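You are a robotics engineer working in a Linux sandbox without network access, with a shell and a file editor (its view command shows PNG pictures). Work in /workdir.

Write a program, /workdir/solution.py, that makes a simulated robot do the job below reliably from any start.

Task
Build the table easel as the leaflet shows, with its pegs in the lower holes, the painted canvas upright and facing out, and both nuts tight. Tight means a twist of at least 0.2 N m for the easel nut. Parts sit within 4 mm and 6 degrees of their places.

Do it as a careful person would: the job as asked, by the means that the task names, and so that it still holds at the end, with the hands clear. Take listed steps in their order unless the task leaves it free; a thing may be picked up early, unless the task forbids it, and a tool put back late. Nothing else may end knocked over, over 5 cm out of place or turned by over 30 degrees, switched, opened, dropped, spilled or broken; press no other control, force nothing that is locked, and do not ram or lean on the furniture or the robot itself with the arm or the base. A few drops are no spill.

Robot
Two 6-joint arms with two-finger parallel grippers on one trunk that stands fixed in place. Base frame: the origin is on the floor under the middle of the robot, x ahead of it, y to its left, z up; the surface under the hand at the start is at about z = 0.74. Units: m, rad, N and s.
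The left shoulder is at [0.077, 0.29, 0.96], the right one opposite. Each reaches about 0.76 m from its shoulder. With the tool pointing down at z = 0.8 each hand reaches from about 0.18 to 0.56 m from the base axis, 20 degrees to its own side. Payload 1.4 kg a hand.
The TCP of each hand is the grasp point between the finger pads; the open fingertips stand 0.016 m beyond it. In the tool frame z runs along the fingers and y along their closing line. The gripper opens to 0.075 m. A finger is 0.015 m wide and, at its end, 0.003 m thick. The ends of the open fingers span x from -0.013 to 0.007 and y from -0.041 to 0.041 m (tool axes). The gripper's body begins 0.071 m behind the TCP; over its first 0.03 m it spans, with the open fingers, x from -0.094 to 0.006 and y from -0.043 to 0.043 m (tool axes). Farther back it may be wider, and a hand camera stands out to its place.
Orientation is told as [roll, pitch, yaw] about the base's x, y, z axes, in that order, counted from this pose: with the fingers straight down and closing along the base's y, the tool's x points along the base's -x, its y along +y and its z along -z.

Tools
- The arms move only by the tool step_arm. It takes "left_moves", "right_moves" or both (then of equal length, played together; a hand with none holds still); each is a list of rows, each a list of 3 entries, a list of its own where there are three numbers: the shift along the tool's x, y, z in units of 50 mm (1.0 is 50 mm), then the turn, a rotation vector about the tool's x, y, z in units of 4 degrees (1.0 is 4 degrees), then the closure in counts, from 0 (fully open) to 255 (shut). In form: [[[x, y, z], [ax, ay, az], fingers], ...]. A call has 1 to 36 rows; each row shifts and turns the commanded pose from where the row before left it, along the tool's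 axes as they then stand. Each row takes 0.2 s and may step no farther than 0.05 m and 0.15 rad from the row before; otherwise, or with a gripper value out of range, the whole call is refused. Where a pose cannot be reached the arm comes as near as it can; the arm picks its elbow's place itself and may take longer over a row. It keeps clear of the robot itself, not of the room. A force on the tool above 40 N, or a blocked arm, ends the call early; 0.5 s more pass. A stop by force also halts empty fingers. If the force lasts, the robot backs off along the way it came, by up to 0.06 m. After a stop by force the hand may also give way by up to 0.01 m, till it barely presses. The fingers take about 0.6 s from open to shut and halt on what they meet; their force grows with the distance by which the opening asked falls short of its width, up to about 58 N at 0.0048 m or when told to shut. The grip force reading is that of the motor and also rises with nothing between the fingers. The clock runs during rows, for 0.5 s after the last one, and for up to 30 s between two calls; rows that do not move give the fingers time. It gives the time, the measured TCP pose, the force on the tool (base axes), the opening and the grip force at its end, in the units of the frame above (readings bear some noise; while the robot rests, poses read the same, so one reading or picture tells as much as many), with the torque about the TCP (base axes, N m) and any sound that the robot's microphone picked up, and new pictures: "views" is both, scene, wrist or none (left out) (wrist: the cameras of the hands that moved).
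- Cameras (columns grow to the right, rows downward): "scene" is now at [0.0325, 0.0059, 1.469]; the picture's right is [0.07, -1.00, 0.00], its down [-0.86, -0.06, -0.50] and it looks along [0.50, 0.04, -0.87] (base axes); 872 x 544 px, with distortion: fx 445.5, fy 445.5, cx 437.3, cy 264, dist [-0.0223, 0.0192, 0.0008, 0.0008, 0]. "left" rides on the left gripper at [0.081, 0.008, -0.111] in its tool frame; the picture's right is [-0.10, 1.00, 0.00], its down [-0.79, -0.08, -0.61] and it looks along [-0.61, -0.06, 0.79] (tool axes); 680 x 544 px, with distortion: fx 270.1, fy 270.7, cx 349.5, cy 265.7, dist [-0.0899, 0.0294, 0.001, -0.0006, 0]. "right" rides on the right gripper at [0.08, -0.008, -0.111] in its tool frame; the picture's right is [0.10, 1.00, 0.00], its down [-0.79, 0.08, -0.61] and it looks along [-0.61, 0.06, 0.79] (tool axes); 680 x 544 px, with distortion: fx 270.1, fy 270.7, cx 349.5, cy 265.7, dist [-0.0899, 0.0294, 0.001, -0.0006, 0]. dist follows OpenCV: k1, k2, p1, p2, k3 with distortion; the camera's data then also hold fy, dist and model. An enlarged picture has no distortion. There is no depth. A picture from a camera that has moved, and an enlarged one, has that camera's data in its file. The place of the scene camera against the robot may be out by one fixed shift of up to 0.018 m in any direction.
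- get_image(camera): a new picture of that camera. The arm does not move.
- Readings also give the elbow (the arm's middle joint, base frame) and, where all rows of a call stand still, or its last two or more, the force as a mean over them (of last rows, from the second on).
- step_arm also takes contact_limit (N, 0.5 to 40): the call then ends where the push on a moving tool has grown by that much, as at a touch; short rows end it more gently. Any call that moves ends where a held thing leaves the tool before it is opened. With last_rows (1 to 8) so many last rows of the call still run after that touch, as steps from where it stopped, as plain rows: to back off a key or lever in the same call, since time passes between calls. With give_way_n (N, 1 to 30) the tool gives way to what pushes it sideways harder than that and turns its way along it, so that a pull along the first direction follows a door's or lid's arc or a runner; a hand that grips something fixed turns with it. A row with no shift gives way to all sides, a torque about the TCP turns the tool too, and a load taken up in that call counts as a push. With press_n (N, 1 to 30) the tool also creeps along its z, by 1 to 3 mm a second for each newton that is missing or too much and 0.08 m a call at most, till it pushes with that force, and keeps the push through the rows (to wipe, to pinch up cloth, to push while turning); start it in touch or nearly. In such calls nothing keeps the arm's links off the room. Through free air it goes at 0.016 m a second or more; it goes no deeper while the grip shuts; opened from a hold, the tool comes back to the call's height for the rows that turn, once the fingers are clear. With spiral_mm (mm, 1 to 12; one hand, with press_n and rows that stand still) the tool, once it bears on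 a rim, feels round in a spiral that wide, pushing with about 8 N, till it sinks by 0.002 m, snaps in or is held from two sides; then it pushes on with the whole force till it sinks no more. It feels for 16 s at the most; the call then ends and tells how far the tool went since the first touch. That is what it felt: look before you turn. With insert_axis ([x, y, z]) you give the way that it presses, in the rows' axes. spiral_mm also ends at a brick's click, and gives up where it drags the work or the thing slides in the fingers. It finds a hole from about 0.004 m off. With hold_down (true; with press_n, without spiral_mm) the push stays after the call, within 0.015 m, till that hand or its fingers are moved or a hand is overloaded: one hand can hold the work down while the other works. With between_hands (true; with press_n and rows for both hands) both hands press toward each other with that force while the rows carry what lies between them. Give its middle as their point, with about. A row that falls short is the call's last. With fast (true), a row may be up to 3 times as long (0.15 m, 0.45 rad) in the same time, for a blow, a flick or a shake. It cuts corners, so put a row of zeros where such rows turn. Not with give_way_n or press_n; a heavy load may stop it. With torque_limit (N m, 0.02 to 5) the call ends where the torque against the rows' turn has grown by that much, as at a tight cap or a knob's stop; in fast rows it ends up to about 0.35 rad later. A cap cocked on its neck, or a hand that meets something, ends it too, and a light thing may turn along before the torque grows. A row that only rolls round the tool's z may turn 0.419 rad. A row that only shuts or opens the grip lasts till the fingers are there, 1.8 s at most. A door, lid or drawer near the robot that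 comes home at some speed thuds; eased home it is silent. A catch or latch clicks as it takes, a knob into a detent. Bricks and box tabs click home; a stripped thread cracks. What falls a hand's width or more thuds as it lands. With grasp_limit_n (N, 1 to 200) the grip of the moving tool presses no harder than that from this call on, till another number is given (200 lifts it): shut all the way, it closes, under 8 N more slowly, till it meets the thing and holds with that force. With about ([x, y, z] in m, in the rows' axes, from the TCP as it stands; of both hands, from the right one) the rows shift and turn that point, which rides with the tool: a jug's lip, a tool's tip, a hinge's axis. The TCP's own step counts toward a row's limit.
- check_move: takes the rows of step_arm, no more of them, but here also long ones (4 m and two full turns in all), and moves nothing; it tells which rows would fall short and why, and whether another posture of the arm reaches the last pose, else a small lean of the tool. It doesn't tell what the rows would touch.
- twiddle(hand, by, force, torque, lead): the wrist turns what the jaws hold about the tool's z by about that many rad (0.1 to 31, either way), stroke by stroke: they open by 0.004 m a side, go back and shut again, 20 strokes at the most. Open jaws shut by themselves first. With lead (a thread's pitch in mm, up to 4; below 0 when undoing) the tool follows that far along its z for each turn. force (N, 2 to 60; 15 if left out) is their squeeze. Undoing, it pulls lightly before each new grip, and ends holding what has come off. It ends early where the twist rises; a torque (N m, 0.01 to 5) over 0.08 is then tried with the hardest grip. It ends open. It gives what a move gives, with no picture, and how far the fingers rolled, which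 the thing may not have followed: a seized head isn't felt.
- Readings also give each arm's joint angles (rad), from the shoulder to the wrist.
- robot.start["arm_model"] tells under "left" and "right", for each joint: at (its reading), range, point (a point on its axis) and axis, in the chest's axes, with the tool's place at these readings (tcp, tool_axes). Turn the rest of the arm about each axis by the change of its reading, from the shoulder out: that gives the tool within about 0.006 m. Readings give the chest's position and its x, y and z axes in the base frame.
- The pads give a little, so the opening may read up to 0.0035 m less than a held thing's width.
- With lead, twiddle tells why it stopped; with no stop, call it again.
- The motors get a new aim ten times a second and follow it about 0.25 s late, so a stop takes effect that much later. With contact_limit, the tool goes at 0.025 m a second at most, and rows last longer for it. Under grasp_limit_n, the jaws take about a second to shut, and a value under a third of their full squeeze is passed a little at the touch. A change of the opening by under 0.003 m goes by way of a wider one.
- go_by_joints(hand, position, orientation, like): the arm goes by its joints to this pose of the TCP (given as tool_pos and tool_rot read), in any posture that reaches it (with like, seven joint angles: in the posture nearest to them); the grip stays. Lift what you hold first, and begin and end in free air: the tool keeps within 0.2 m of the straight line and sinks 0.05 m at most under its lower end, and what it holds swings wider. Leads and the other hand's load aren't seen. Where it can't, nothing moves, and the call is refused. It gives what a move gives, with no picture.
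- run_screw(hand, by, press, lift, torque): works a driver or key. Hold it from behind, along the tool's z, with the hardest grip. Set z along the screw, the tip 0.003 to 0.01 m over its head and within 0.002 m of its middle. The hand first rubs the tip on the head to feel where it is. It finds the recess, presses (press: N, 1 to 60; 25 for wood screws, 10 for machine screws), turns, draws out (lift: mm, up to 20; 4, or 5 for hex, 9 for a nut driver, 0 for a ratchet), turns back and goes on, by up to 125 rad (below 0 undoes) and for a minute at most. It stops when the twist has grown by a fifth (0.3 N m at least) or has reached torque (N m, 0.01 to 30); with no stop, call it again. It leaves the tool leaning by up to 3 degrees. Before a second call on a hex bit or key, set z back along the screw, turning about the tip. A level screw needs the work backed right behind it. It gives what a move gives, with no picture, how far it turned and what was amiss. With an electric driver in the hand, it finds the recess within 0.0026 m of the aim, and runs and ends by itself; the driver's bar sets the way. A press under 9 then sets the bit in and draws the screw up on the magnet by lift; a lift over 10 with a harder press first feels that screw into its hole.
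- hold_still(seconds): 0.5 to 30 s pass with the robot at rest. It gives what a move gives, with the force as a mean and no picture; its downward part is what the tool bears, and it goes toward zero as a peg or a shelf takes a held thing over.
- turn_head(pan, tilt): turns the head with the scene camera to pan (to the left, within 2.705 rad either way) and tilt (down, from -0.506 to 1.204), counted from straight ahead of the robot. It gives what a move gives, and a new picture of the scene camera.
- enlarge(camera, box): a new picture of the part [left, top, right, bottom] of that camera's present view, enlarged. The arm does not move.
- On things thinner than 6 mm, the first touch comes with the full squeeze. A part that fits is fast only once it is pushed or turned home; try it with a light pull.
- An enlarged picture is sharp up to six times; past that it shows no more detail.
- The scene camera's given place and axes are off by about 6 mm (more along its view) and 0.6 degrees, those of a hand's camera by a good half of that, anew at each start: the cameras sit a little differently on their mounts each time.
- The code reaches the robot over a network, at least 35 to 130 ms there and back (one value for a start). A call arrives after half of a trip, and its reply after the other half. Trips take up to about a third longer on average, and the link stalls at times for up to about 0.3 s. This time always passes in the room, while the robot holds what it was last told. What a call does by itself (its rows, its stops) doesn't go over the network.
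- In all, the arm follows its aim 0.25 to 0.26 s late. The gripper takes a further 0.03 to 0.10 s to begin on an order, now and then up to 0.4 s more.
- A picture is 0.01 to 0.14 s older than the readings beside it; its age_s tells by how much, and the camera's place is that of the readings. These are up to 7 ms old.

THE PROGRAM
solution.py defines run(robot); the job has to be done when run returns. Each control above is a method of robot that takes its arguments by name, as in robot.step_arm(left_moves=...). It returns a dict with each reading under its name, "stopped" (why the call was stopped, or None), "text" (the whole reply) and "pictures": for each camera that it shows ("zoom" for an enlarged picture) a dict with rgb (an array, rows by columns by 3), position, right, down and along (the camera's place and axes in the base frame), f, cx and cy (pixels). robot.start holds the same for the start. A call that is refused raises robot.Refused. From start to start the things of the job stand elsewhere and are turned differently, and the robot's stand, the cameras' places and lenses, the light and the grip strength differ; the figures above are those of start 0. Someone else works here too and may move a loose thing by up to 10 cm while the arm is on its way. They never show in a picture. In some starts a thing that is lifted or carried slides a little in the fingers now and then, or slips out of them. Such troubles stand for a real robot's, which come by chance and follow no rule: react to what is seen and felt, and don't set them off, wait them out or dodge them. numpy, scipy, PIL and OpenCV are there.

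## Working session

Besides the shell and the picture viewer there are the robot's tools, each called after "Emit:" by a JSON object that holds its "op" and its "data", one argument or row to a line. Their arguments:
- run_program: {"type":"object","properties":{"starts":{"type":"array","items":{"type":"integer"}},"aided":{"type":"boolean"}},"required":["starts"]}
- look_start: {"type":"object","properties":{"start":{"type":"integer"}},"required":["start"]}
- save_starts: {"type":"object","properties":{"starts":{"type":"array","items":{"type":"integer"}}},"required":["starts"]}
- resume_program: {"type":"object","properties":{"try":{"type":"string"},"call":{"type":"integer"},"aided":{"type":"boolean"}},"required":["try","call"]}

Start 0 reads:
time_s: 0.0
left_tool_pos: [0.3062, 0.1371, 0.9926]
left_tool_rot: [0.007, -0.005, 0.0]
left_wrist_force: [-1.0, 0.1, -0.4]
left_moment: [0.0, 0.05, -0.01]
left_gripper_width: 0.0749
left_grasp_force: 0.0
left_joint angles: [0.515, 0.232, 0.0, 1.515, 1.393, 1.58, 0.515]
left_elbow: [0.1299, 0.26, 1.2168]
right_tool_pos: [0.2928, -0.1594, 0.9929]
right_tool_rot: [0.009, -0.001, 0.003]
right_wrist_force: [0.2, 0.4, 0.5]
right_moment: [-0.02, -0.01, 0.0]
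right_gripper_width: 0.0749
right_grasp_force: 0.2
right_joint angles: [0.466, 0.141, 0.0, 1.623, 1.372, 1.564, 0.464]
right_elbow: [0.111, -0.2739, 1.2209]
chest position: [0.0001, 0.0, 0.9601]
chest axes: [[1.0, 0.0, 0.0], [0.0, 1.0, 0.0], [0.0, 0.0, 1.0]]
head pan, tilt: [0.075, 1.047]
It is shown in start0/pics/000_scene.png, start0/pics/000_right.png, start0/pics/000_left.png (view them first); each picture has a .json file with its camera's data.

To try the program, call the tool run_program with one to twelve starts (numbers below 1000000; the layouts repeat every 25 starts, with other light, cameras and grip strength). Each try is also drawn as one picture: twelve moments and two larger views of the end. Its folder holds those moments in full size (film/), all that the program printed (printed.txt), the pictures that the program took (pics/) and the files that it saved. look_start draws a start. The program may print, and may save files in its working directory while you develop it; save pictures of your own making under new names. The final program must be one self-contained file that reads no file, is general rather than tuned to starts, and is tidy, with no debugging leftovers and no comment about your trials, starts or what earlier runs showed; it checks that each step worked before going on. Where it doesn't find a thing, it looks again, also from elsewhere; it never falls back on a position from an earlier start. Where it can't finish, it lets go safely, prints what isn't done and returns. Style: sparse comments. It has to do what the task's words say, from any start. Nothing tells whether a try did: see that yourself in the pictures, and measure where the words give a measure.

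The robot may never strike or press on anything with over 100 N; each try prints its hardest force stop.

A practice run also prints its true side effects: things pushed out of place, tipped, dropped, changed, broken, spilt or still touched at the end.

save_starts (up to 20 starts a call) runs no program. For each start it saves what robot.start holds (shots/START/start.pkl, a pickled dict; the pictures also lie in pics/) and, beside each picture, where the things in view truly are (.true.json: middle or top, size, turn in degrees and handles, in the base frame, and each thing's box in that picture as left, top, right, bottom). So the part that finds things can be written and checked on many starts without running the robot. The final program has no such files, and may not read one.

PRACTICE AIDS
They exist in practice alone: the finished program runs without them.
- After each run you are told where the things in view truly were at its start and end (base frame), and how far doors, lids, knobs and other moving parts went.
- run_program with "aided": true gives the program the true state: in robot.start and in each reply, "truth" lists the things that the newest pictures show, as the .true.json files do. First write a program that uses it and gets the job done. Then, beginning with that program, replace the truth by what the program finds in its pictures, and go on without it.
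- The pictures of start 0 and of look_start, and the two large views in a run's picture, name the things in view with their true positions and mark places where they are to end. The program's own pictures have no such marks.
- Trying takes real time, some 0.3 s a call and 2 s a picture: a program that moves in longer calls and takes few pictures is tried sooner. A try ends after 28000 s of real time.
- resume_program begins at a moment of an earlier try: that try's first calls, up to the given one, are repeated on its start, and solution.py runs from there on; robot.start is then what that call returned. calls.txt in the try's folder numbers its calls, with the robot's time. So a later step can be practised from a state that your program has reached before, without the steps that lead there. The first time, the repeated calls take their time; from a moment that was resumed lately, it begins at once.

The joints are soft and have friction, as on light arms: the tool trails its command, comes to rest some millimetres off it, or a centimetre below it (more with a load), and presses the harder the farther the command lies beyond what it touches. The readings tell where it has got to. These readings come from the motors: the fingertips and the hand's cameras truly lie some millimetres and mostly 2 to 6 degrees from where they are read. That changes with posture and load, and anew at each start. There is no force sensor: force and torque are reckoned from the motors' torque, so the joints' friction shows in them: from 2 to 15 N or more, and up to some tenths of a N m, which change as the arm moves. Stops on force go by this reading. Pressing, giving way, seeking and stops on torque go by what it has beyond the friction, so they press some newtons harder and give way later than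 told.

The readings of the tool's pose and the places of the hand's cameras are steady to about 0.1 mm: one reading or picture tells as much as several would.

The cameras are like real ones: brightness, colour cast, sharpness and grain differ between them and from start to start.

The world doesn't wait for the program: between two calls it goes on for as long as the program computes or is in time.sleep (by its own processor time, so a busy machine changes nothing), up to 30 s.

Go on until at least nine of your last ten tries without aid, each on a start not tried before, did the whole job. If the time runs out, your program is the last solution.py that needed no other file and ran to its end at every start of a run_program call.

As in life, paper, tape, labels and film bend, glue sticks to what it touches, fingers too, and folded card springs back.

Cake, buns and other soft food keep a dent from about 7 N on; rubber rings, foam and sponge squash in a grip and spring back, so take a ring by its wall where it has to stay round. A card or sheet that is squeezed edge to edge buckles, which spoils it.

```bash
cd /workdir; ls -laR . | head -50; for f in start0/pics/*.json; do echo $f; cat $f; echo; done; nproc; free -g; python3 -V
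```

```text
.:
total 16
drwxr-xr-x  4 agent agent 4096 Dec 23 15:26 .
drwxr-xr-x 22 root  root  4096 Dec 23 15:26 ..
drwxr-xr-x  2 agent agent 4096 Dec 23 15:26 pics
drwxr-xr-x  3 agent agent 4096 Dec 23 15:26 start0

./pics:
total 8
drwxr-xr-x 2 agent agent 4096 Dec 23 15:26 .
drwxr-xr-x 4 agent agent 4096 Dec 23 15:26 ..

./start0:
total 12
drwxr-xr-x 3 agent agent 4096 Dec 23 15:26 .
drwxr-xr-x 4 agent agent 4096 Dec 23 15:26 ..
drwxr-xr-x 2 agent agent 4096 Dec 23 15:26 pics

./start0/pics:
total 1712
drwxr-xr-x 2 agent agent   4096 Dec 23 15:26 .
drwxr-xr-x 3 agent agent   4096 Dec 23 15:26 ..
-rw-r--r-- 1 agent agent    276 Jan  1  1970 000_left.json
-rw-r--r-- 1 agent agent 485669 Jan  1  1970 000_left.png
-rw-r--r-- 1 agent agent    276 Jan  1  1970 000_right.json
-rw-r--r-- 1 agent agent 562818 Jan  1  1970 000_right.png
-rw-r--r-- 1 agent agent    275 Jan  1  1970 000_scene.json
-rw-r--r-- 1 agent agent 678280 Jan  1  1970 000_scene.png
start0/pics/000_left.json
{"position": [0.2247, 0.145, 1.1025], "right": [0.0983, 0.9952, 0.0063], "down": [0.7841, -0.0814, 0.6152], "along": [0.6128, -0.0555, -0.7883], "f": 270.1, "cx": 349.5, "cy": 265.7, "fy": 270.7, "dist": [-0.0899, 0.0294, 0.001, -0.0006, 0], "model": "radial", "age_s": 0.106}
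start0/pics/000_right.json
{"position": [0.2119, -0.1687, 1.1031], "right": [-0.1003, 0.9949, 0.0085], "down": [0.7865, 0.074, 0.6131], "along": [0.6093, 0.0682, -0.7899], "f": 270.1, "cx": 349.5, "cy": 265.7, "fy": 270.7, "dist": [-0.0899, 0.0294, 0.001, -0.0006, 0], "model": "radial", "age_s": 0.127}
start0/pics/000_scene.json
{"position": [0.0325, 0.0059, 1.469], "right": [0.0741, -0.9972, 0.0], "down": [-0.8633, -0.0642, -0.5006], "along": [0.4992, 0.0371, -0.8657], "f": 445.5, "cx": 437.3, "cy": 264.0, "fy": 445.5, "dist": [-0.0223, 0.0192, 0.0008, 0.0008, 0], "model": "radial", "age_s": 0.131}
2
               total        used        free      shared  buff/cache   available
Mem:               3           0           3           0           0           3
Swap:              0           0           0
Python 3.13.15
```

View /workdir/start0/pics/000_scene.png

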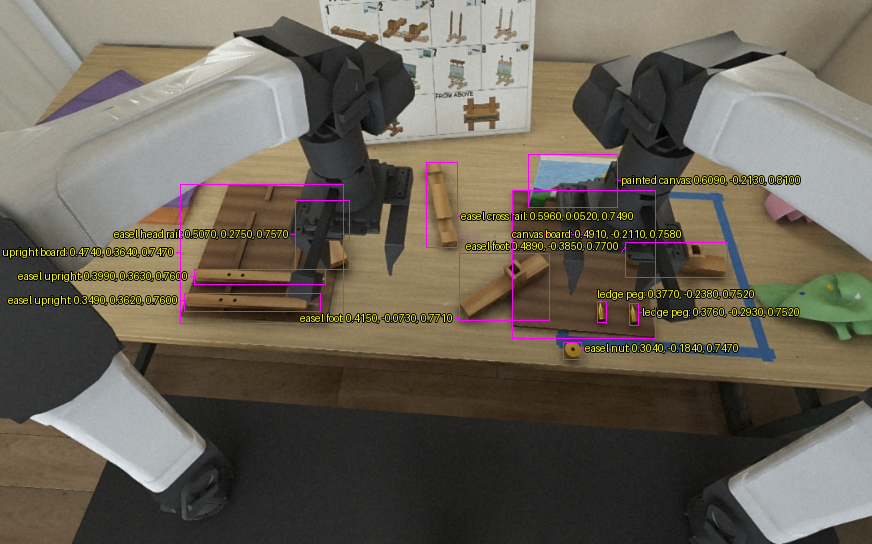

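View /workdir/start0/pics/000_left.png

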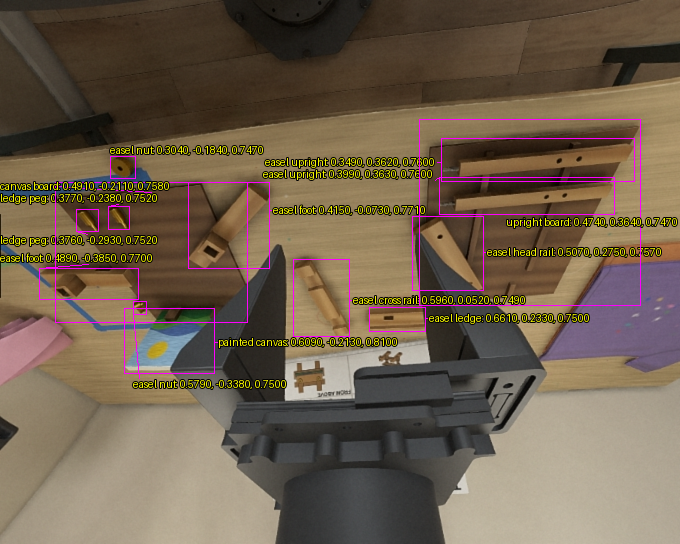

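View /workdir/start0/pics/000_right.png

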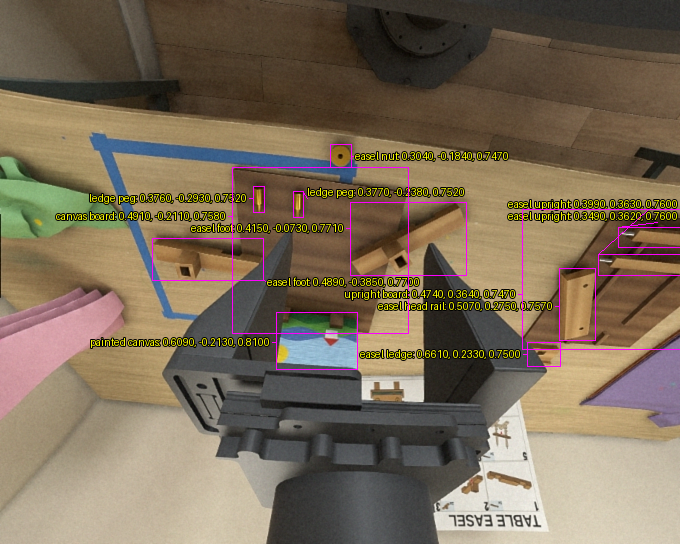

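Emit:
{"op": "save_starts", "data": {
  "starts": [0,1,2,3,4,5,6,7,8,9,10,11]
}}

```text
shots/0: start.pkl, pics/000_scene.true.json, pics/000_right.true.json, pics/000_left.true.json
shots/1: start.pkl, pics/000_scene.true.json, pics/000_right.true.json, pics/000_left.true.json
shots/2: start.pkl, pics/000_scene.true.json, pics/000_right.true.json, pics/000_left.true.json
shots/3: start.pkl, pics/000_scene.true.json, pics/000_right.true.json, pics/000_left.true.json
shots/4: start.pkl, pics/000_scene.true.json, pics/000_right.true.json, pics/000_left.true.json
shots/5: start.pkl, pics/000_scene.true.json, pics/000_right.true.json, pics/000_left.true.json
shots/6: start.pkl, pics/000_scene.true.json, pics/000_right.true.json, pics/000_left.true.json
shots/7: start.pkl, pics/000_scene.true.json, pics/000_right.true.json, pics/000_left.true.json
shots/8: start.pkl, pics/000_scene.true.json, pics/000_right.true.json, pics/000_left.true.json
shots/9: start.pkl, pics/000_scene.true.json, pics/000_right.true.json, pics/000_left.true.json
shots/10: start.pkl, pics/000_scene.true.json, pics/000_right.true.json, pics/000_left.true.json
shots/11: start.pkl, pics/000_scene.true.json, pics/000_right.true.json, pics/000_left.true.json
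```

Emit:
{"op": "look_start", "data": {
  "start": 1
}}

```text
time_s: 0.0
left_tool_pos: [0.2926, 0.4155, 0.9574]
left_tool_rot: [0.008, 0.003, 0.004]
left_wrist_force: [-0.2, -1.3, -0.2]
left_moment: [-0.04, 0.0, -0.01]
left_gripper_width: 0.0749
left_grasp_force: 0.0
left_joint angles: [-0.391, 0.11, 0.0, 1.801, 1.232, 1.58, -0.387]
left_elbow: [0.105, 0.3191, 1.2221]
right_tool_pos: [0.3139, -0.2402, 0.9994]
right_tool_rot: [-0.005, -0.003, 0.004]
right_wrist_force: [0.0, -0.3, 0.4]
right_moment: [0.01, 0.0, 0.02]
right_gripper_width: 0.0749
right_grasp_force: 0.0
right_joint angles: [0.202, 0.12, 0.0, 1.62, 1.4, 1.578, 0.199]
right_elbow: [0.1108, -0.2901, 1.2222]
chest position: [0.0, -0.0001, 0.96]
chest axes: [[1.0, 0.0004, 0.0], [-0.0004, 1.0, 0.0], [0.0, 0.0, 1.0]]
head pan, tilt: [-0.054, 1.03]
pictures: runs/002_start1/pics/000_scene.png, runs/002_start1/pics/000_right.png, runs/002_start1/pics/000_left.png
```

```bash
cd /workdir; cat shots/0/pics/000_scene.true.json; echo; python3 -c "
import pickle
d=pickle.load(open('shots/0/start.pkl','rb'))
for k,v in d.items():
    if k=='pictures':
        for c,p in v.items(): print(c,{a:(b if a!='rgb' else b.shape) for a,b in p.items()})
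    else: print(k,':',v)
"; pip list 2>/dev/null
```

```text
{"time_s": 0.0, "things": [{"name": "easel cross rail", "centre": [0.596, 0.052, 0.749], "size": [0.2, 0.03, 0.018], "yaw": 14.0, "tilt": 0, "foot_top_z": [0.74, 0.758], "box": [426, 162, 457, 247]}, {"name": "easel foot", "centre": [0.489, -0.385, 0.77], "size": [0.032, 0.175, 0.052], "yaw": -3.0, "tilt": 2, "foot_top_z": [0.74, 0.799], "box": [625, 242, 727, 277]}, {"name": "easel upright", "centre": [0.349, 0.362, 0.76], "size": [0.018, 0.012, 0.233], "yaw": 1.0, "tilt": 90, "foot_top_z": [0.754, 0.766], "box": [184, 293, 320, 311]}, {"name": "ledge peg", "centre": [0.377, -0.238, 0.752], "size": [0.013, 0.013, 0.036], "yaw": -91.0, "tilt": 90, "foot_top_z": [0.746, 0.759], "box": [597, 301, 606, 322]}, {"name": "easel foot", "centre": [0.415, -0.073, 0.771], "size": [0.032, 0.175, 0.052], "yaw": 37.0, "tilt": 4, "foot_top_z": [0.74, 0.802], "box": [459, 253, 549, 320]}, {"name": "easel upright", "centre": [0.399, 0.363, 0.76], "size": [0.018, 0.012, 0.233], "yaw": 1.0, "tilt": 90, "foot_top_z": [0.754, 0.766], "box": [194, 269, 325, 284]}, {"name": "ledge peg", "centre": [0.376, -0.293, 0.752], "size": [0.013, 0.013, 0.036], "yaw": -91.0, "tilt": 90, "foot_top_z": [0.746, 0.759], "box": [629, 303, 638, 325]}, {"name": "easel ledge", "centre": [0.661, 0.233, 0.75], "size": [0.2, 0.046, 0.021], "yaw": 89.0, "tilt": 0, "foot_top_z": [0.74, 0.761]}, {"name": "painted canvas", "centre": [0.609, -0.213, 0.81], "size": [0.18, 0.014, 0.129], "yaw": -91.0, "tilt": 0, "foot_top_z": [0.746, 0.875], "box": [528, 154, 617, 207]}, {"name": "easel head rail", "centre": [0.507, 0.275, 0.757], "size": [0.17, 0.044, 0.021], "yaw": 32.0, "tilt": 1, "foot_top_z": [0.746, 0.768], "box": [295, 200, 349, 269]}, {"name": "easel nut",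 "centre": [0.579, -0.338, 0.75], "size": [0.026, 0.026, 0.014], "yaw": -72.0, "tilt": 41, "foot_top_z": [0.735, 0.766]}, {"name": "easel nut", "centre": [0.304, -0.184, 0.747], "size": [0.026, 0.026, 0.014], "yaw": 134.0, "tilt": 0, "foot_top_z": [0.74, 0.754], "box": [563, 342, 581, 359]}, {"name": "canvas board", "centre": [0.491, -0.211, 0.758], "size": [0.24, 0.3, 0.036], "yaw": -91.0, "tilt": 0, "foot_top_z": [0.74, 0.776], "box": [512, 190, 655, 338]}, {"name": "upright board", "centre": [0.474, 0.364, 0.747], "size": [0.26, 0.3, 0.015], "yaw": -89.0, "tilt": 0, "foot_top_z": [0.74, 0.755], "box": [180, 184, 343, 323]}]}
stopped : None
text : time_s: 0.0
left_tool_pos: [0.3062, 0.1371, 0.9926]
left_tool_rot: [0.007, -0.005, 0.0]
left_wrist_force: [-1.0, 0.1, -0.4]
left_moment: [0.0, 0.05, -0.01]
left_gripper_width: 0.0749
left_grasp_force: 0.0
left_joint angles: [0.515, 0.232, 0.0, 1.515, 1.393, 1.58, 0.515]
left_elbow: [0.1299, 0.26, 1.2168]
right_tool_pos: [0.2928, -0.1594, 0.9929]
right_tool_rot: [0.009, -0.001, 0.003]
right_wrist_force: [0.2, 0.4, 0.5]
right_moment: [-0.02, -0.01, 0.0]
right_gripper_width: 0.0749
right_grasp_force: 0.2
right_joint angles: [0.466, 0.141, 0.0, 1.623, 1.372, 1.564, 0.464]
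right_elbow: [0.111, -0.2739, 1.2209]
chest position: [0.0001, 0.0, 0.9601]
chest axes: [[1.0, 0.0, 0.0], [0.0, 1.0, 0.0], [0.0, 0.0, 1.0]]
head pan, tilt: [0.075, 1.047]
time_s : 0.0
left_tool_pos : [0.3062, 0.1371, 0.9926]
left_tool_rot : [0.007, -0.005, 0.0]
left_wrist_force : [-1.0, 0.1, -0.4]
left_moment : [0.0, 0.05, -0.01]
left_gripper_width : 0.0749
left_grasp_force : 0.0
left_joint angles : [0.515, 0.232, 0.0, 1.515, 1.393, 1.58, 0.515]
left_elbow : [0.1299, 0.26, 1.2168]
right_tool_pos : [0.2928, -0.1594, 0.9929]
right_tool_rot : [0.009, -0.001, 0.003]
right_wrist_force : [0.2, 0.4, 0.5]
right_moment : [-0.02, -0.01, 0.0]
right_gripper_width : 0.0749
right_grasp_force : 0.2
right_joint angles : [0.466, 0.141, 0.0, 1.623, 1.372, 1.564, 0.464]
right_elbow : [0.111, -0.2739, 1.2209]
chest position : [0.0001, 0.0, 0.9601]
chest axes : [[1.0, 0.0, 0.0], [0.0, 1.0, 0.0], [0.0, 0.0, 1.0]]
head pan, tilt : [0.075, 1.047]
scene {'position': array([0.0325, 0.0059, 1.469 ]), 'right': array([ 0.0741, -0.9972,  0.    ]), 'down': array([-0.8633, -0.0642, -0.5006]), 'along': array([ 0.4992,  0.0371, -0.8657]), 'f': 445.5, 'cx': 437.3, 'cy': 264.0, 'fy': 445.5, 'dist': array([-0.0223,  0.0192,  0.0008,  0.0008,  0.    ]), 'model': 'radial', 'age_s': 0.131, 'rgb': (544, 872, 3)}
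right {'position': array([ 0.2119, -0.1687,  1.1031]), 'right': array([-0.1003,  0.9949,  0.0085]), 'down': array([0.7865, 0.074 , 0.6131]), 'along': array([ 0.6093,  0.0682, -0.7899]), 'f': 270.1, 'cx': 349.5, 'cy': 265.7, 'fy': 270.7, 'dist': array([-0.0899,  0.0294,  0.001 , -0.0006,  0.    ]), 'model': 'radial', 'age_s': 0.127, 'rgb': (544, 680, 3)}
left {'position': array([0.2247, 0.145 , 1.1025]), 'right': array([0.0983, 0.9952, 0.0063]), 'down': array([ 0.7841, -0.0814,  0.6152]), 'along': array([ 0.6128, -0.0555, -0.7883]), 'f': 270.1, 'cx': 349.5, 'cy': 265.7, 'fy': 270.7, 'dist': array([-0.0899,  0.0294,  0.001 , -0.0006,  0.    ]), 'model': 'radial', 'age_s': 0.106, 'rgb': (544, 680, 3)}
arm_model : {'left': {'at': [0.51574, 0.23143, 0.0, 1.51495, 1.39312, 1.57935, 0.5154], 'range': [[-2.58309, 3.01942], [-1.53589, 2.05949], [0.0, 0.0], [0.03491, 3.05433], [-1.53589, 1.53589], [0.03491, 3.10669], [-2.05949, 2.05949]], 'point': [[0.06, 0.3, -0.0409], [0.0774, 0.2901, 0.0], [0.0774, 0.2901, 0.0], [0.1301, 0.2603, 0.257], [0.349, 0.1361, 0.2733], [0.3835, 0.1166, 0.1993], [0.3494, 0.1363, 0.164]], 'axis': [[0.0, 0.0, -1.0], [0.4932, 0.8699, 0.0], [0.0, 0.0, 0.0], [0.4932, 0.8699, 0.0], [0.4932, 0.8699, 0.0], [0.8699, -0.4932, 0.0021], [-0.006, -0.0064, 1.0]], 'slides': [False, False, False, False, False, False, False], 'tcp': [0.3062, 0.1371, 0.0327], 'tool_axes': [[-1.0, 0.0003, -0.006], [0.0003, 1.0, 0.0064], [0.006, 0.0064, -1.0]]}, 'right': {'at': [0.46688, 0.14137, 0.0, 1.62228, 1.37183, 1.56364, 0.46373], 'range': [[-2.58309, 3.01942], [-1.53589, 2.05949], [0.0, 0.0], [0.03491, 3.05433], [-1.53589, 1.53589], [0.03491, 3.10669], [-2.05949, 2.05949]], 'point': [[0.06, -0.3, -0.0409], [0.0778, -0.291, 0.0], [0.0778, -0.291, 0.0], [0.1111, -0.2742, 0.2614], [0.3361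, -0.1608, 0.2733], [0.3718, -0.1429, 0.1995], [0.3366, -0.1603, 0.164]], 'axis': [[0.0, 0.0, 1.0], [-0.45, 0.893, 0.0], [0.0, 0.0, 0.0], [-0.45, 0.893, 0.0], [-0.45, 0.893, 0.0], [-0.893, -0.45, -0.0059], [0.0021, 0.009, -1.0]], 'slides': [False, False, False, False, False, False, False], 'tcp': [0.2928, -0.1593, 0.0329], 'tool_axes': [[-1.0, -0.0031, -0.0021], [-0.0031, 1.0, 0.009], [0.0021, 0.009, -1.0]]}}
```

View /workdir/runs/002_start1/pics/000_scene.png

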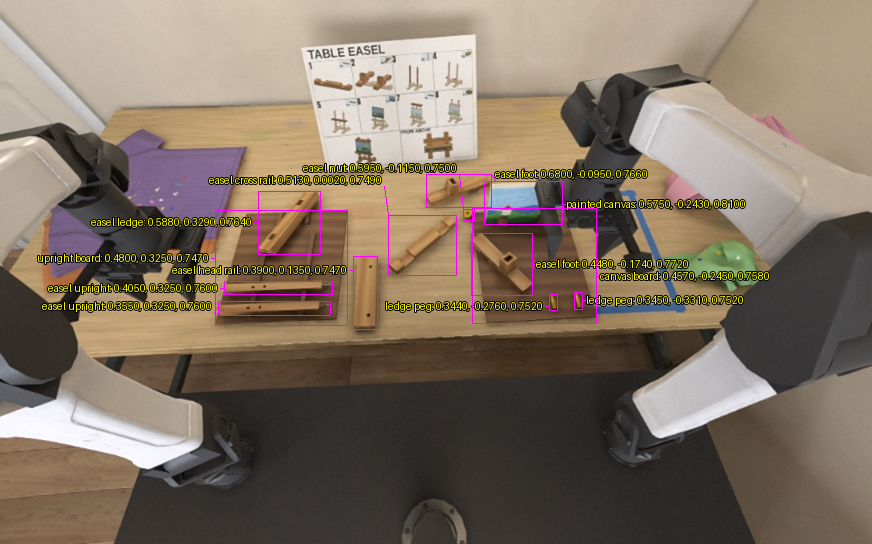

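```bash
cd /workdir; cat > solution.py <<'E'
import numpy as np
from PIL import Image
def run(robot):
    r=robot.turn_head(pan=0.0,tilt=0.75)
    print(r['text'])
    print({k:v for k,v in r['pictures']['scene'].items() if k!='rgb'})
    r=robot.turn_head(pan=-0.054,tilt=1.03)
    for box in ([295,30,490,175],[300,55,395,110],[385,50,480,105],[305,90,400,145],[385,85,480,140],[315,120,410,175],[385,115,480,170],[200,180,400,340],[380,160,600,330],[210,260,350,330],[420,165,560,250],[465,225,605,325]):
        r=robot.enlarge(camera='scene',box=box)
        p=r['pictures']['zoom']
        print(box,p['rgb'].shape,{k:v for k,v in p.items() if k!='rgb'})
    print(r['text'])
    print([m for m in dir(robot) if not m.startswith('__')])
E
```

```text
(no output)
```

Emit:
{"op": "run_program", "data": {
  "starts": [1]
}}

```text
start 1: the program ran to its end; ended at 4 s after 14 calls; force stops 0; side effects: none; picture: runs/003_start1/film.png
truly, at the start (base frame, m): easel cross rail middle [0.513, 0.002, 0.749], turned 133.0 degrees; easel foot middle [0.448, -0.174, 0.772], turned -55.0 degrees; easel upright middle [0.355, 0.325, 0.76], turned 0.0 degrees; ledge peg middle [0.344, -0.276, 0.752], turned -89.0 degrees; easel foot middle [0.68, -0.095, 0.766], turned -158.0 degrees; easel upright middle [0.405, 0.325, 0.76], turned 0.0 degrees; ledge peg middle [0.345, -0.331, 0.752], turned -89.0 degrees; easel ledge middle [0.588, 0.329, 0.764], turned -23.0 degrees; painted canvas middle [0.575, -0.243, 0.81], turned -89.0 degrees; easel head rail middle [0.39, 0.135, 0.747], turned -179.0 degrees; easel nut middle [0.511, -0.437, 0.747], turned -73.0 degrees; easel nut middle [0.595, -0.115, 0.75], turned -139.0 degrees; canvas board middle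 [0.457, -0.245, 0.758], turned -89.0 degrees; upright board middle [0.48, 0.325, 0.747], turned -90.0 degrees
truly, at the end (base frame, m): easel cross rail middle [0.513, 0.002, 0.749], turned 133.0 degrees; easel foot middle [0.448, -0.174, 0.772], turned -55.0 degrees; easel upright middle [0.355, 0.325, 0.76], turned 0.0 degrees; ledge peg middle [0.344, -0.276, 0.752], turned -89.0 degrees; easel foot middle [0.68, -0.095, 0.766], turned -158.0 degrees; easel upright middle [0.405, 0.325, 0.76], turned 0.0 degrees; ledge peg middle [0.345, -0.331, 0.752], turned -89.0 degrees; easel ledge middle [0.588, 0.329, 0.764], turned -23.0 degrees; painted canvas middle [0.575, -0.243, 0.81], turned -89.0 degrees; easel head rail middle [0.39, 0.135, 0.747], turned -179.0 degrees; easel nut middle [0.511, -0.437, 0.747], turned -73.0 degrees; easel nut middle [0.595, -0.115, 0.75], turned -139.0 degrees; canvas board middle [0.457, -0.245, 0.758], turned -89.0 degrees; upright board middle [0.48, 0.325, 0.747], turned -90.0 degrees
': array([ 0.034 , -0.0045,  1.4704]), 'right': array([-0.0557, -0.9985,  0.    ]), 'down': array([-0.8553,  0.0477, -0.5159]), 'along': array([ 0.5151, -0.0287, -0.8566]), 'f': 3312.7, 'cx': 1212.2, 'cy': 1612.3, 'age_s': 0.014}
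[385, 85, 480, 140] (545, 872, 3) {'position': array([ 0.034 , -0.0045,  1.4704]), 'right': array([-0.0557, -0.9985,  0.    ]), 'down': array([-0.8553,  0.0477, -0.5159]), 'along': array([ 0.5151, -0.0287, -0.8566]), 'f': 3324.3, 'cx': 480.9, 'cy': 1661.6, 'age_s': 0.038}
[315, 120, 410, 175] (545, 872, 3) {'position': array([ 0.034 , -0.0045,  1.4704]), 'right': array([-0.0557, -0.9985,  0.    ]), 'down': array([-0.8553,  0.0477, -0.5159]), 'along': array([ 0.5151, -0.0287, -0.8566]), 'f': 3318.5, 'cx': 1121.5, 'cy': 1338.8, 'age_s': 0.041}
[385, 115, 480, 170] (545, 872, 3) {'position': array([ 0.034 , -0.0045,  1.4704]), 'right': array([-0.0557, -0.9985,  0.    ]), 'down': array([-0.8553,  0.0477, -0.5159]), 'along': array([ 0.5151, -0.0287, -0.8566]), 'f': 3327.2, 'cx': 480.5, 'cy': 1386.2, 'age_s': 0.031}
[200, 180, 400, 340] (545, 872, 3) {'position': array([ 0.034 , -0.0045,  1.4704]), 'right': array([-0.0557, -0.9985,  0.    ]), 'down': array([-0.8553,  0.0477, -0.5159]), 'along': array([ 0.5151, -0.0287, -0.8566]), 'f': 1231.5, 'cx': 903.6, 'cy': 286.5, 'age_s': 0.034}
[380, 160, 600, 330] (545, 872, 3) {'position': array([ 0.034 , -0.0045,  1.4704]), 'right': array([-0.0557, -0.9985,  0.    ]), 'down': array([-0.8553,  0.0477, -0.5159]), 'along': array([ 0.5151, -0.0287, -0.8566]), 'f': 1162.9, 'cx': 266.9, 'cy': 333.7, 'age_s': 0.024}
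[210, 260, 350, 330] (545, 872, 3) {'position': array([ 0.034 , -0.0045,  1.4704]), 'right': array([-0.0557, -0.9985,  0.    ]), 'down': array([-0.8553,  0.0477, -0.5159]), 'along': array([ 0.5151, -0.0287, -0.8566]), 'f': 2245.0, 'cx': 1410.9, 'cy': 80.9, 'age_s': 0.037}
[420, 165, 560, 250] (545, 872, 3) {'position': array([ 0.034 , -0.0045,  1.4704]), 'right': array([-0.0557, -0.9985,  0.    ]), 'down': array([-0.8553,  0.0477, -0.5159]), 'along': array([ 0.5151, -0.0287, -0.8566]), 'f': 2262.3, 'cx': 107.8, 'cy': 624.6, 'age_s': 0.027}
[465, 225, 605, 325] (545, 872, 3) {'position': array([ 0.034 , -0.0045,  1.4704]), 'right': array([-0.0557, -0.9985,  0.    ]), 'down': array([-0.8553,  0.0477, -0.5159]), 'along': array([ 0.5151, -0.0287, -0.8566]), 'f': 1979.1, 'cx': -96.4, 'cy': 212.7, 'age_s': 0.04}
5.43 times; it has an f, cx and cy of its own
['Refused', '_answer', '_n', 'start']
```

```bash
cd /workdir; ls -R runs/003_start1 | head -70; cat runs/003_start1/calls.txt; head -c 3000 runs/003_start1/printed.txt
```

```text
runs/003_start1:
calls.txt
film
film.png
pics
printed.txt
solution.py

runs/003_start1/film:
00_0s.png
01_0s.png
02_1s.png
03_1s.png
04_1s.png
05_1s.png
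06_3s.png
07_3s.png
08_3s.png
09_3s.png
10_4s.png
11_4s.png

runs/003_start1/pics:
000_left.json
000_left.png
000_right.json
000_right.png
000_scene.json
000_scene.png
001_scene.json
001_scene.png
002_scene.json
002_scene.png
003_zoom.json
003_zoom.png
004_zoom.json
004_zoom.png
005_zoom.json
005_zoom.png
006_zoom.json
006_zoom.png
007_zoom.json
007_zoom.png
008_zoom.json
008_zoom.png
009_zoom.json
009_zoom.png
010_zoom.json
010_zoom.png
011_zoom.json
011_zoom.png
012_zoom.json
012_zoom.png
013_zoom.json
013_zoom.png
014_zoom.json
014_zoom.png
1 1.3 s turn_head
2 2.5 s turn_head
3 2.6 s enlarge
4 2.7 s enlarge
5 2.8 s enlarge
6 2.9 s enlarge
7 3.0 s enlarge
8 3.0 s enlarge
9 3.1 s enlarge
10 3.2 s enlarge
11 3.3 s enlarge
12 3.4 s enlarge
13 3.5 s enlarge
14 3.5 s enlarge
time_s: 1.3
left_tool_pos: [0.2929, 0.4152, 0.9574]
left_tool_rot: [0.008, 0.003, 0.004]
left_wrist_force: [-0.3, -0.5, -0.7]
left_moment: [0.0, 0.0, -0.01]
left_gripper_width: 0.0749
left_grasp_force: 0.1
left_joint angles: [-0.391, 0.11, 0.0, 1.801, 1.232, 1.58, -0.387]
left_elbow: [0.105, 0.3191, 1.2221]
right_tool_pos: [0.3139, -0.2405, 0.9994]
right_tool_rot: [-0.007, -0.003, 0.002]
right_wrist_force: [0.6, -0.9, -0.1]
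right_moment: [0.02, 0.02, 0.01]
right_gripper_width: 0.0749
right_grasp_force: 0.1
right_joint angles: [0.201, 0.12, 0.0, 1.62, 1.4, 1.578, 0.199]
right_elbow: [0.1108, -0.2901, 1.2222]
chest position: [0.0, -0.0001, 0.96]
chest axes: [[1.0, 0.0, 0.0], [0.0, 1.0, 0.0], [0.0, 0.0, 1.0]]
head pan, tilt: [0.002, 0.75]
{'position': array([5.4300e-02, 1.0000e-04, 1.4957e+00]), 'right': array([ 0.0011, -1.    ,  0.    ]), 'down': array([-6.820e-01, -7.000e-04, -7.314e-01]), 'along': array([ 0.7313,  0.0008, -0.682 ]), 'f': 364.3, 'cx': 437.3, 'cy': 264.0, 'fy': 364.3, 'dist': array([-0.0223,  0.0192,  0.0008,  0.0008,  0.    ]), 'model': 'radial', 'age_s': 0.03}
[295, 30, 490, 175] (545, 872, 3) {'position': array([ 0.034 , -0.0045,  1.4704]), 'right': array([-0.0556, -0.9985,  0.    ]), 'down': array([-0.8553,  0.0477, -0.5159]), 'along': array([ 0.5151, -0.0287, -0.8566]), 'f': 1352.0, 'cx': 604.0, 'cy': 876.0, 'age_s': 0.031}
[300, 55, 395, 110] (545, 872, 3) {'position': array([ 0.034 , -0.0045,  1.4704]), 'right': array([-0.0556, -0.9985,  0.    ]), 'down': array([-0.8553,  0.0477, -0.5159]), 'along': array([ 0.5151, -0.0287, -0.8566]), 'f': 3309.8, 'cx': 1258.2, 'cy': 1932.6, 'age_s': 0.035}
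[385, 50, 480, 105] (545, 872, 3) {'position': array([ 0.034 , -0.0045,  1.4704]), 'right': array([-0.0557, -0.9985,  0.    ]), 'down': array([-0.8553,  0.0477, -0.5159]), 'along': array([ 0.5151, -0.0287, -0.8566]), 'f': 3321.4, 'cx': 481.2, 'cy': 1983.3, 'age_s': 0.024}
[305, 90, 400, 145] (545, 872, 3) {'position': array([ 0.034 , -0.0045,  1.4704]), 'right': array([-0.0557, -0.9985,  0.    ]), 'down': array([-0.8553,  0.0477, -0.5159]), 'along': array([ 0.5151, -0.0287, -0.8566]), 'f': 3312.7, 'cx': 1212.2, 'cy': 1612.3, 'age_s': 0.014}
[385, 85, 480, 140] (545, 872, 3) {'position': array([ 0.034 , -0.0045,  1.4704]), 'right': array([-0.0557, -0.9985,  0.    ]), 'down': array([-0.8553,  0.0477, -0.5159]), 'along': array([ 0.5151, -0.0287, -0.8566]), 'f': 3324.3, 'cx': 480.9, 'cy': 1661.6, 'age_s': 0.038}
[315, 120, 410, 175] (545, 872, 3) {'position': array([ 0.034 , -0.0045,  1.4704]), 'right': array([-0.0557, -0.9985,  0.    ]), 'down': array([-0.8553,  0.0477, -0.5159]), 'along': array([ 0.5151, -0.0287, -0.8566]), 'f': 3318.5, 'cx': 1121.5, 'cy': 1338.8, 'age_s': 0.041}
[385, 115, 480, 170] (545, 872, 3) {'position': array([ 0.034 , -0.0045,  1.4704]), 'right': array([-0.0557, -0.9985,  0.    ]), 'down': array([-0.8553,  0.0477, -0.5159]), 'along': array([ 0.5151, -0.0287, -0.8566]), 'f': 3327.2, 'cx': 480.5, 'cy': 1386.2, 'age_s'
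```

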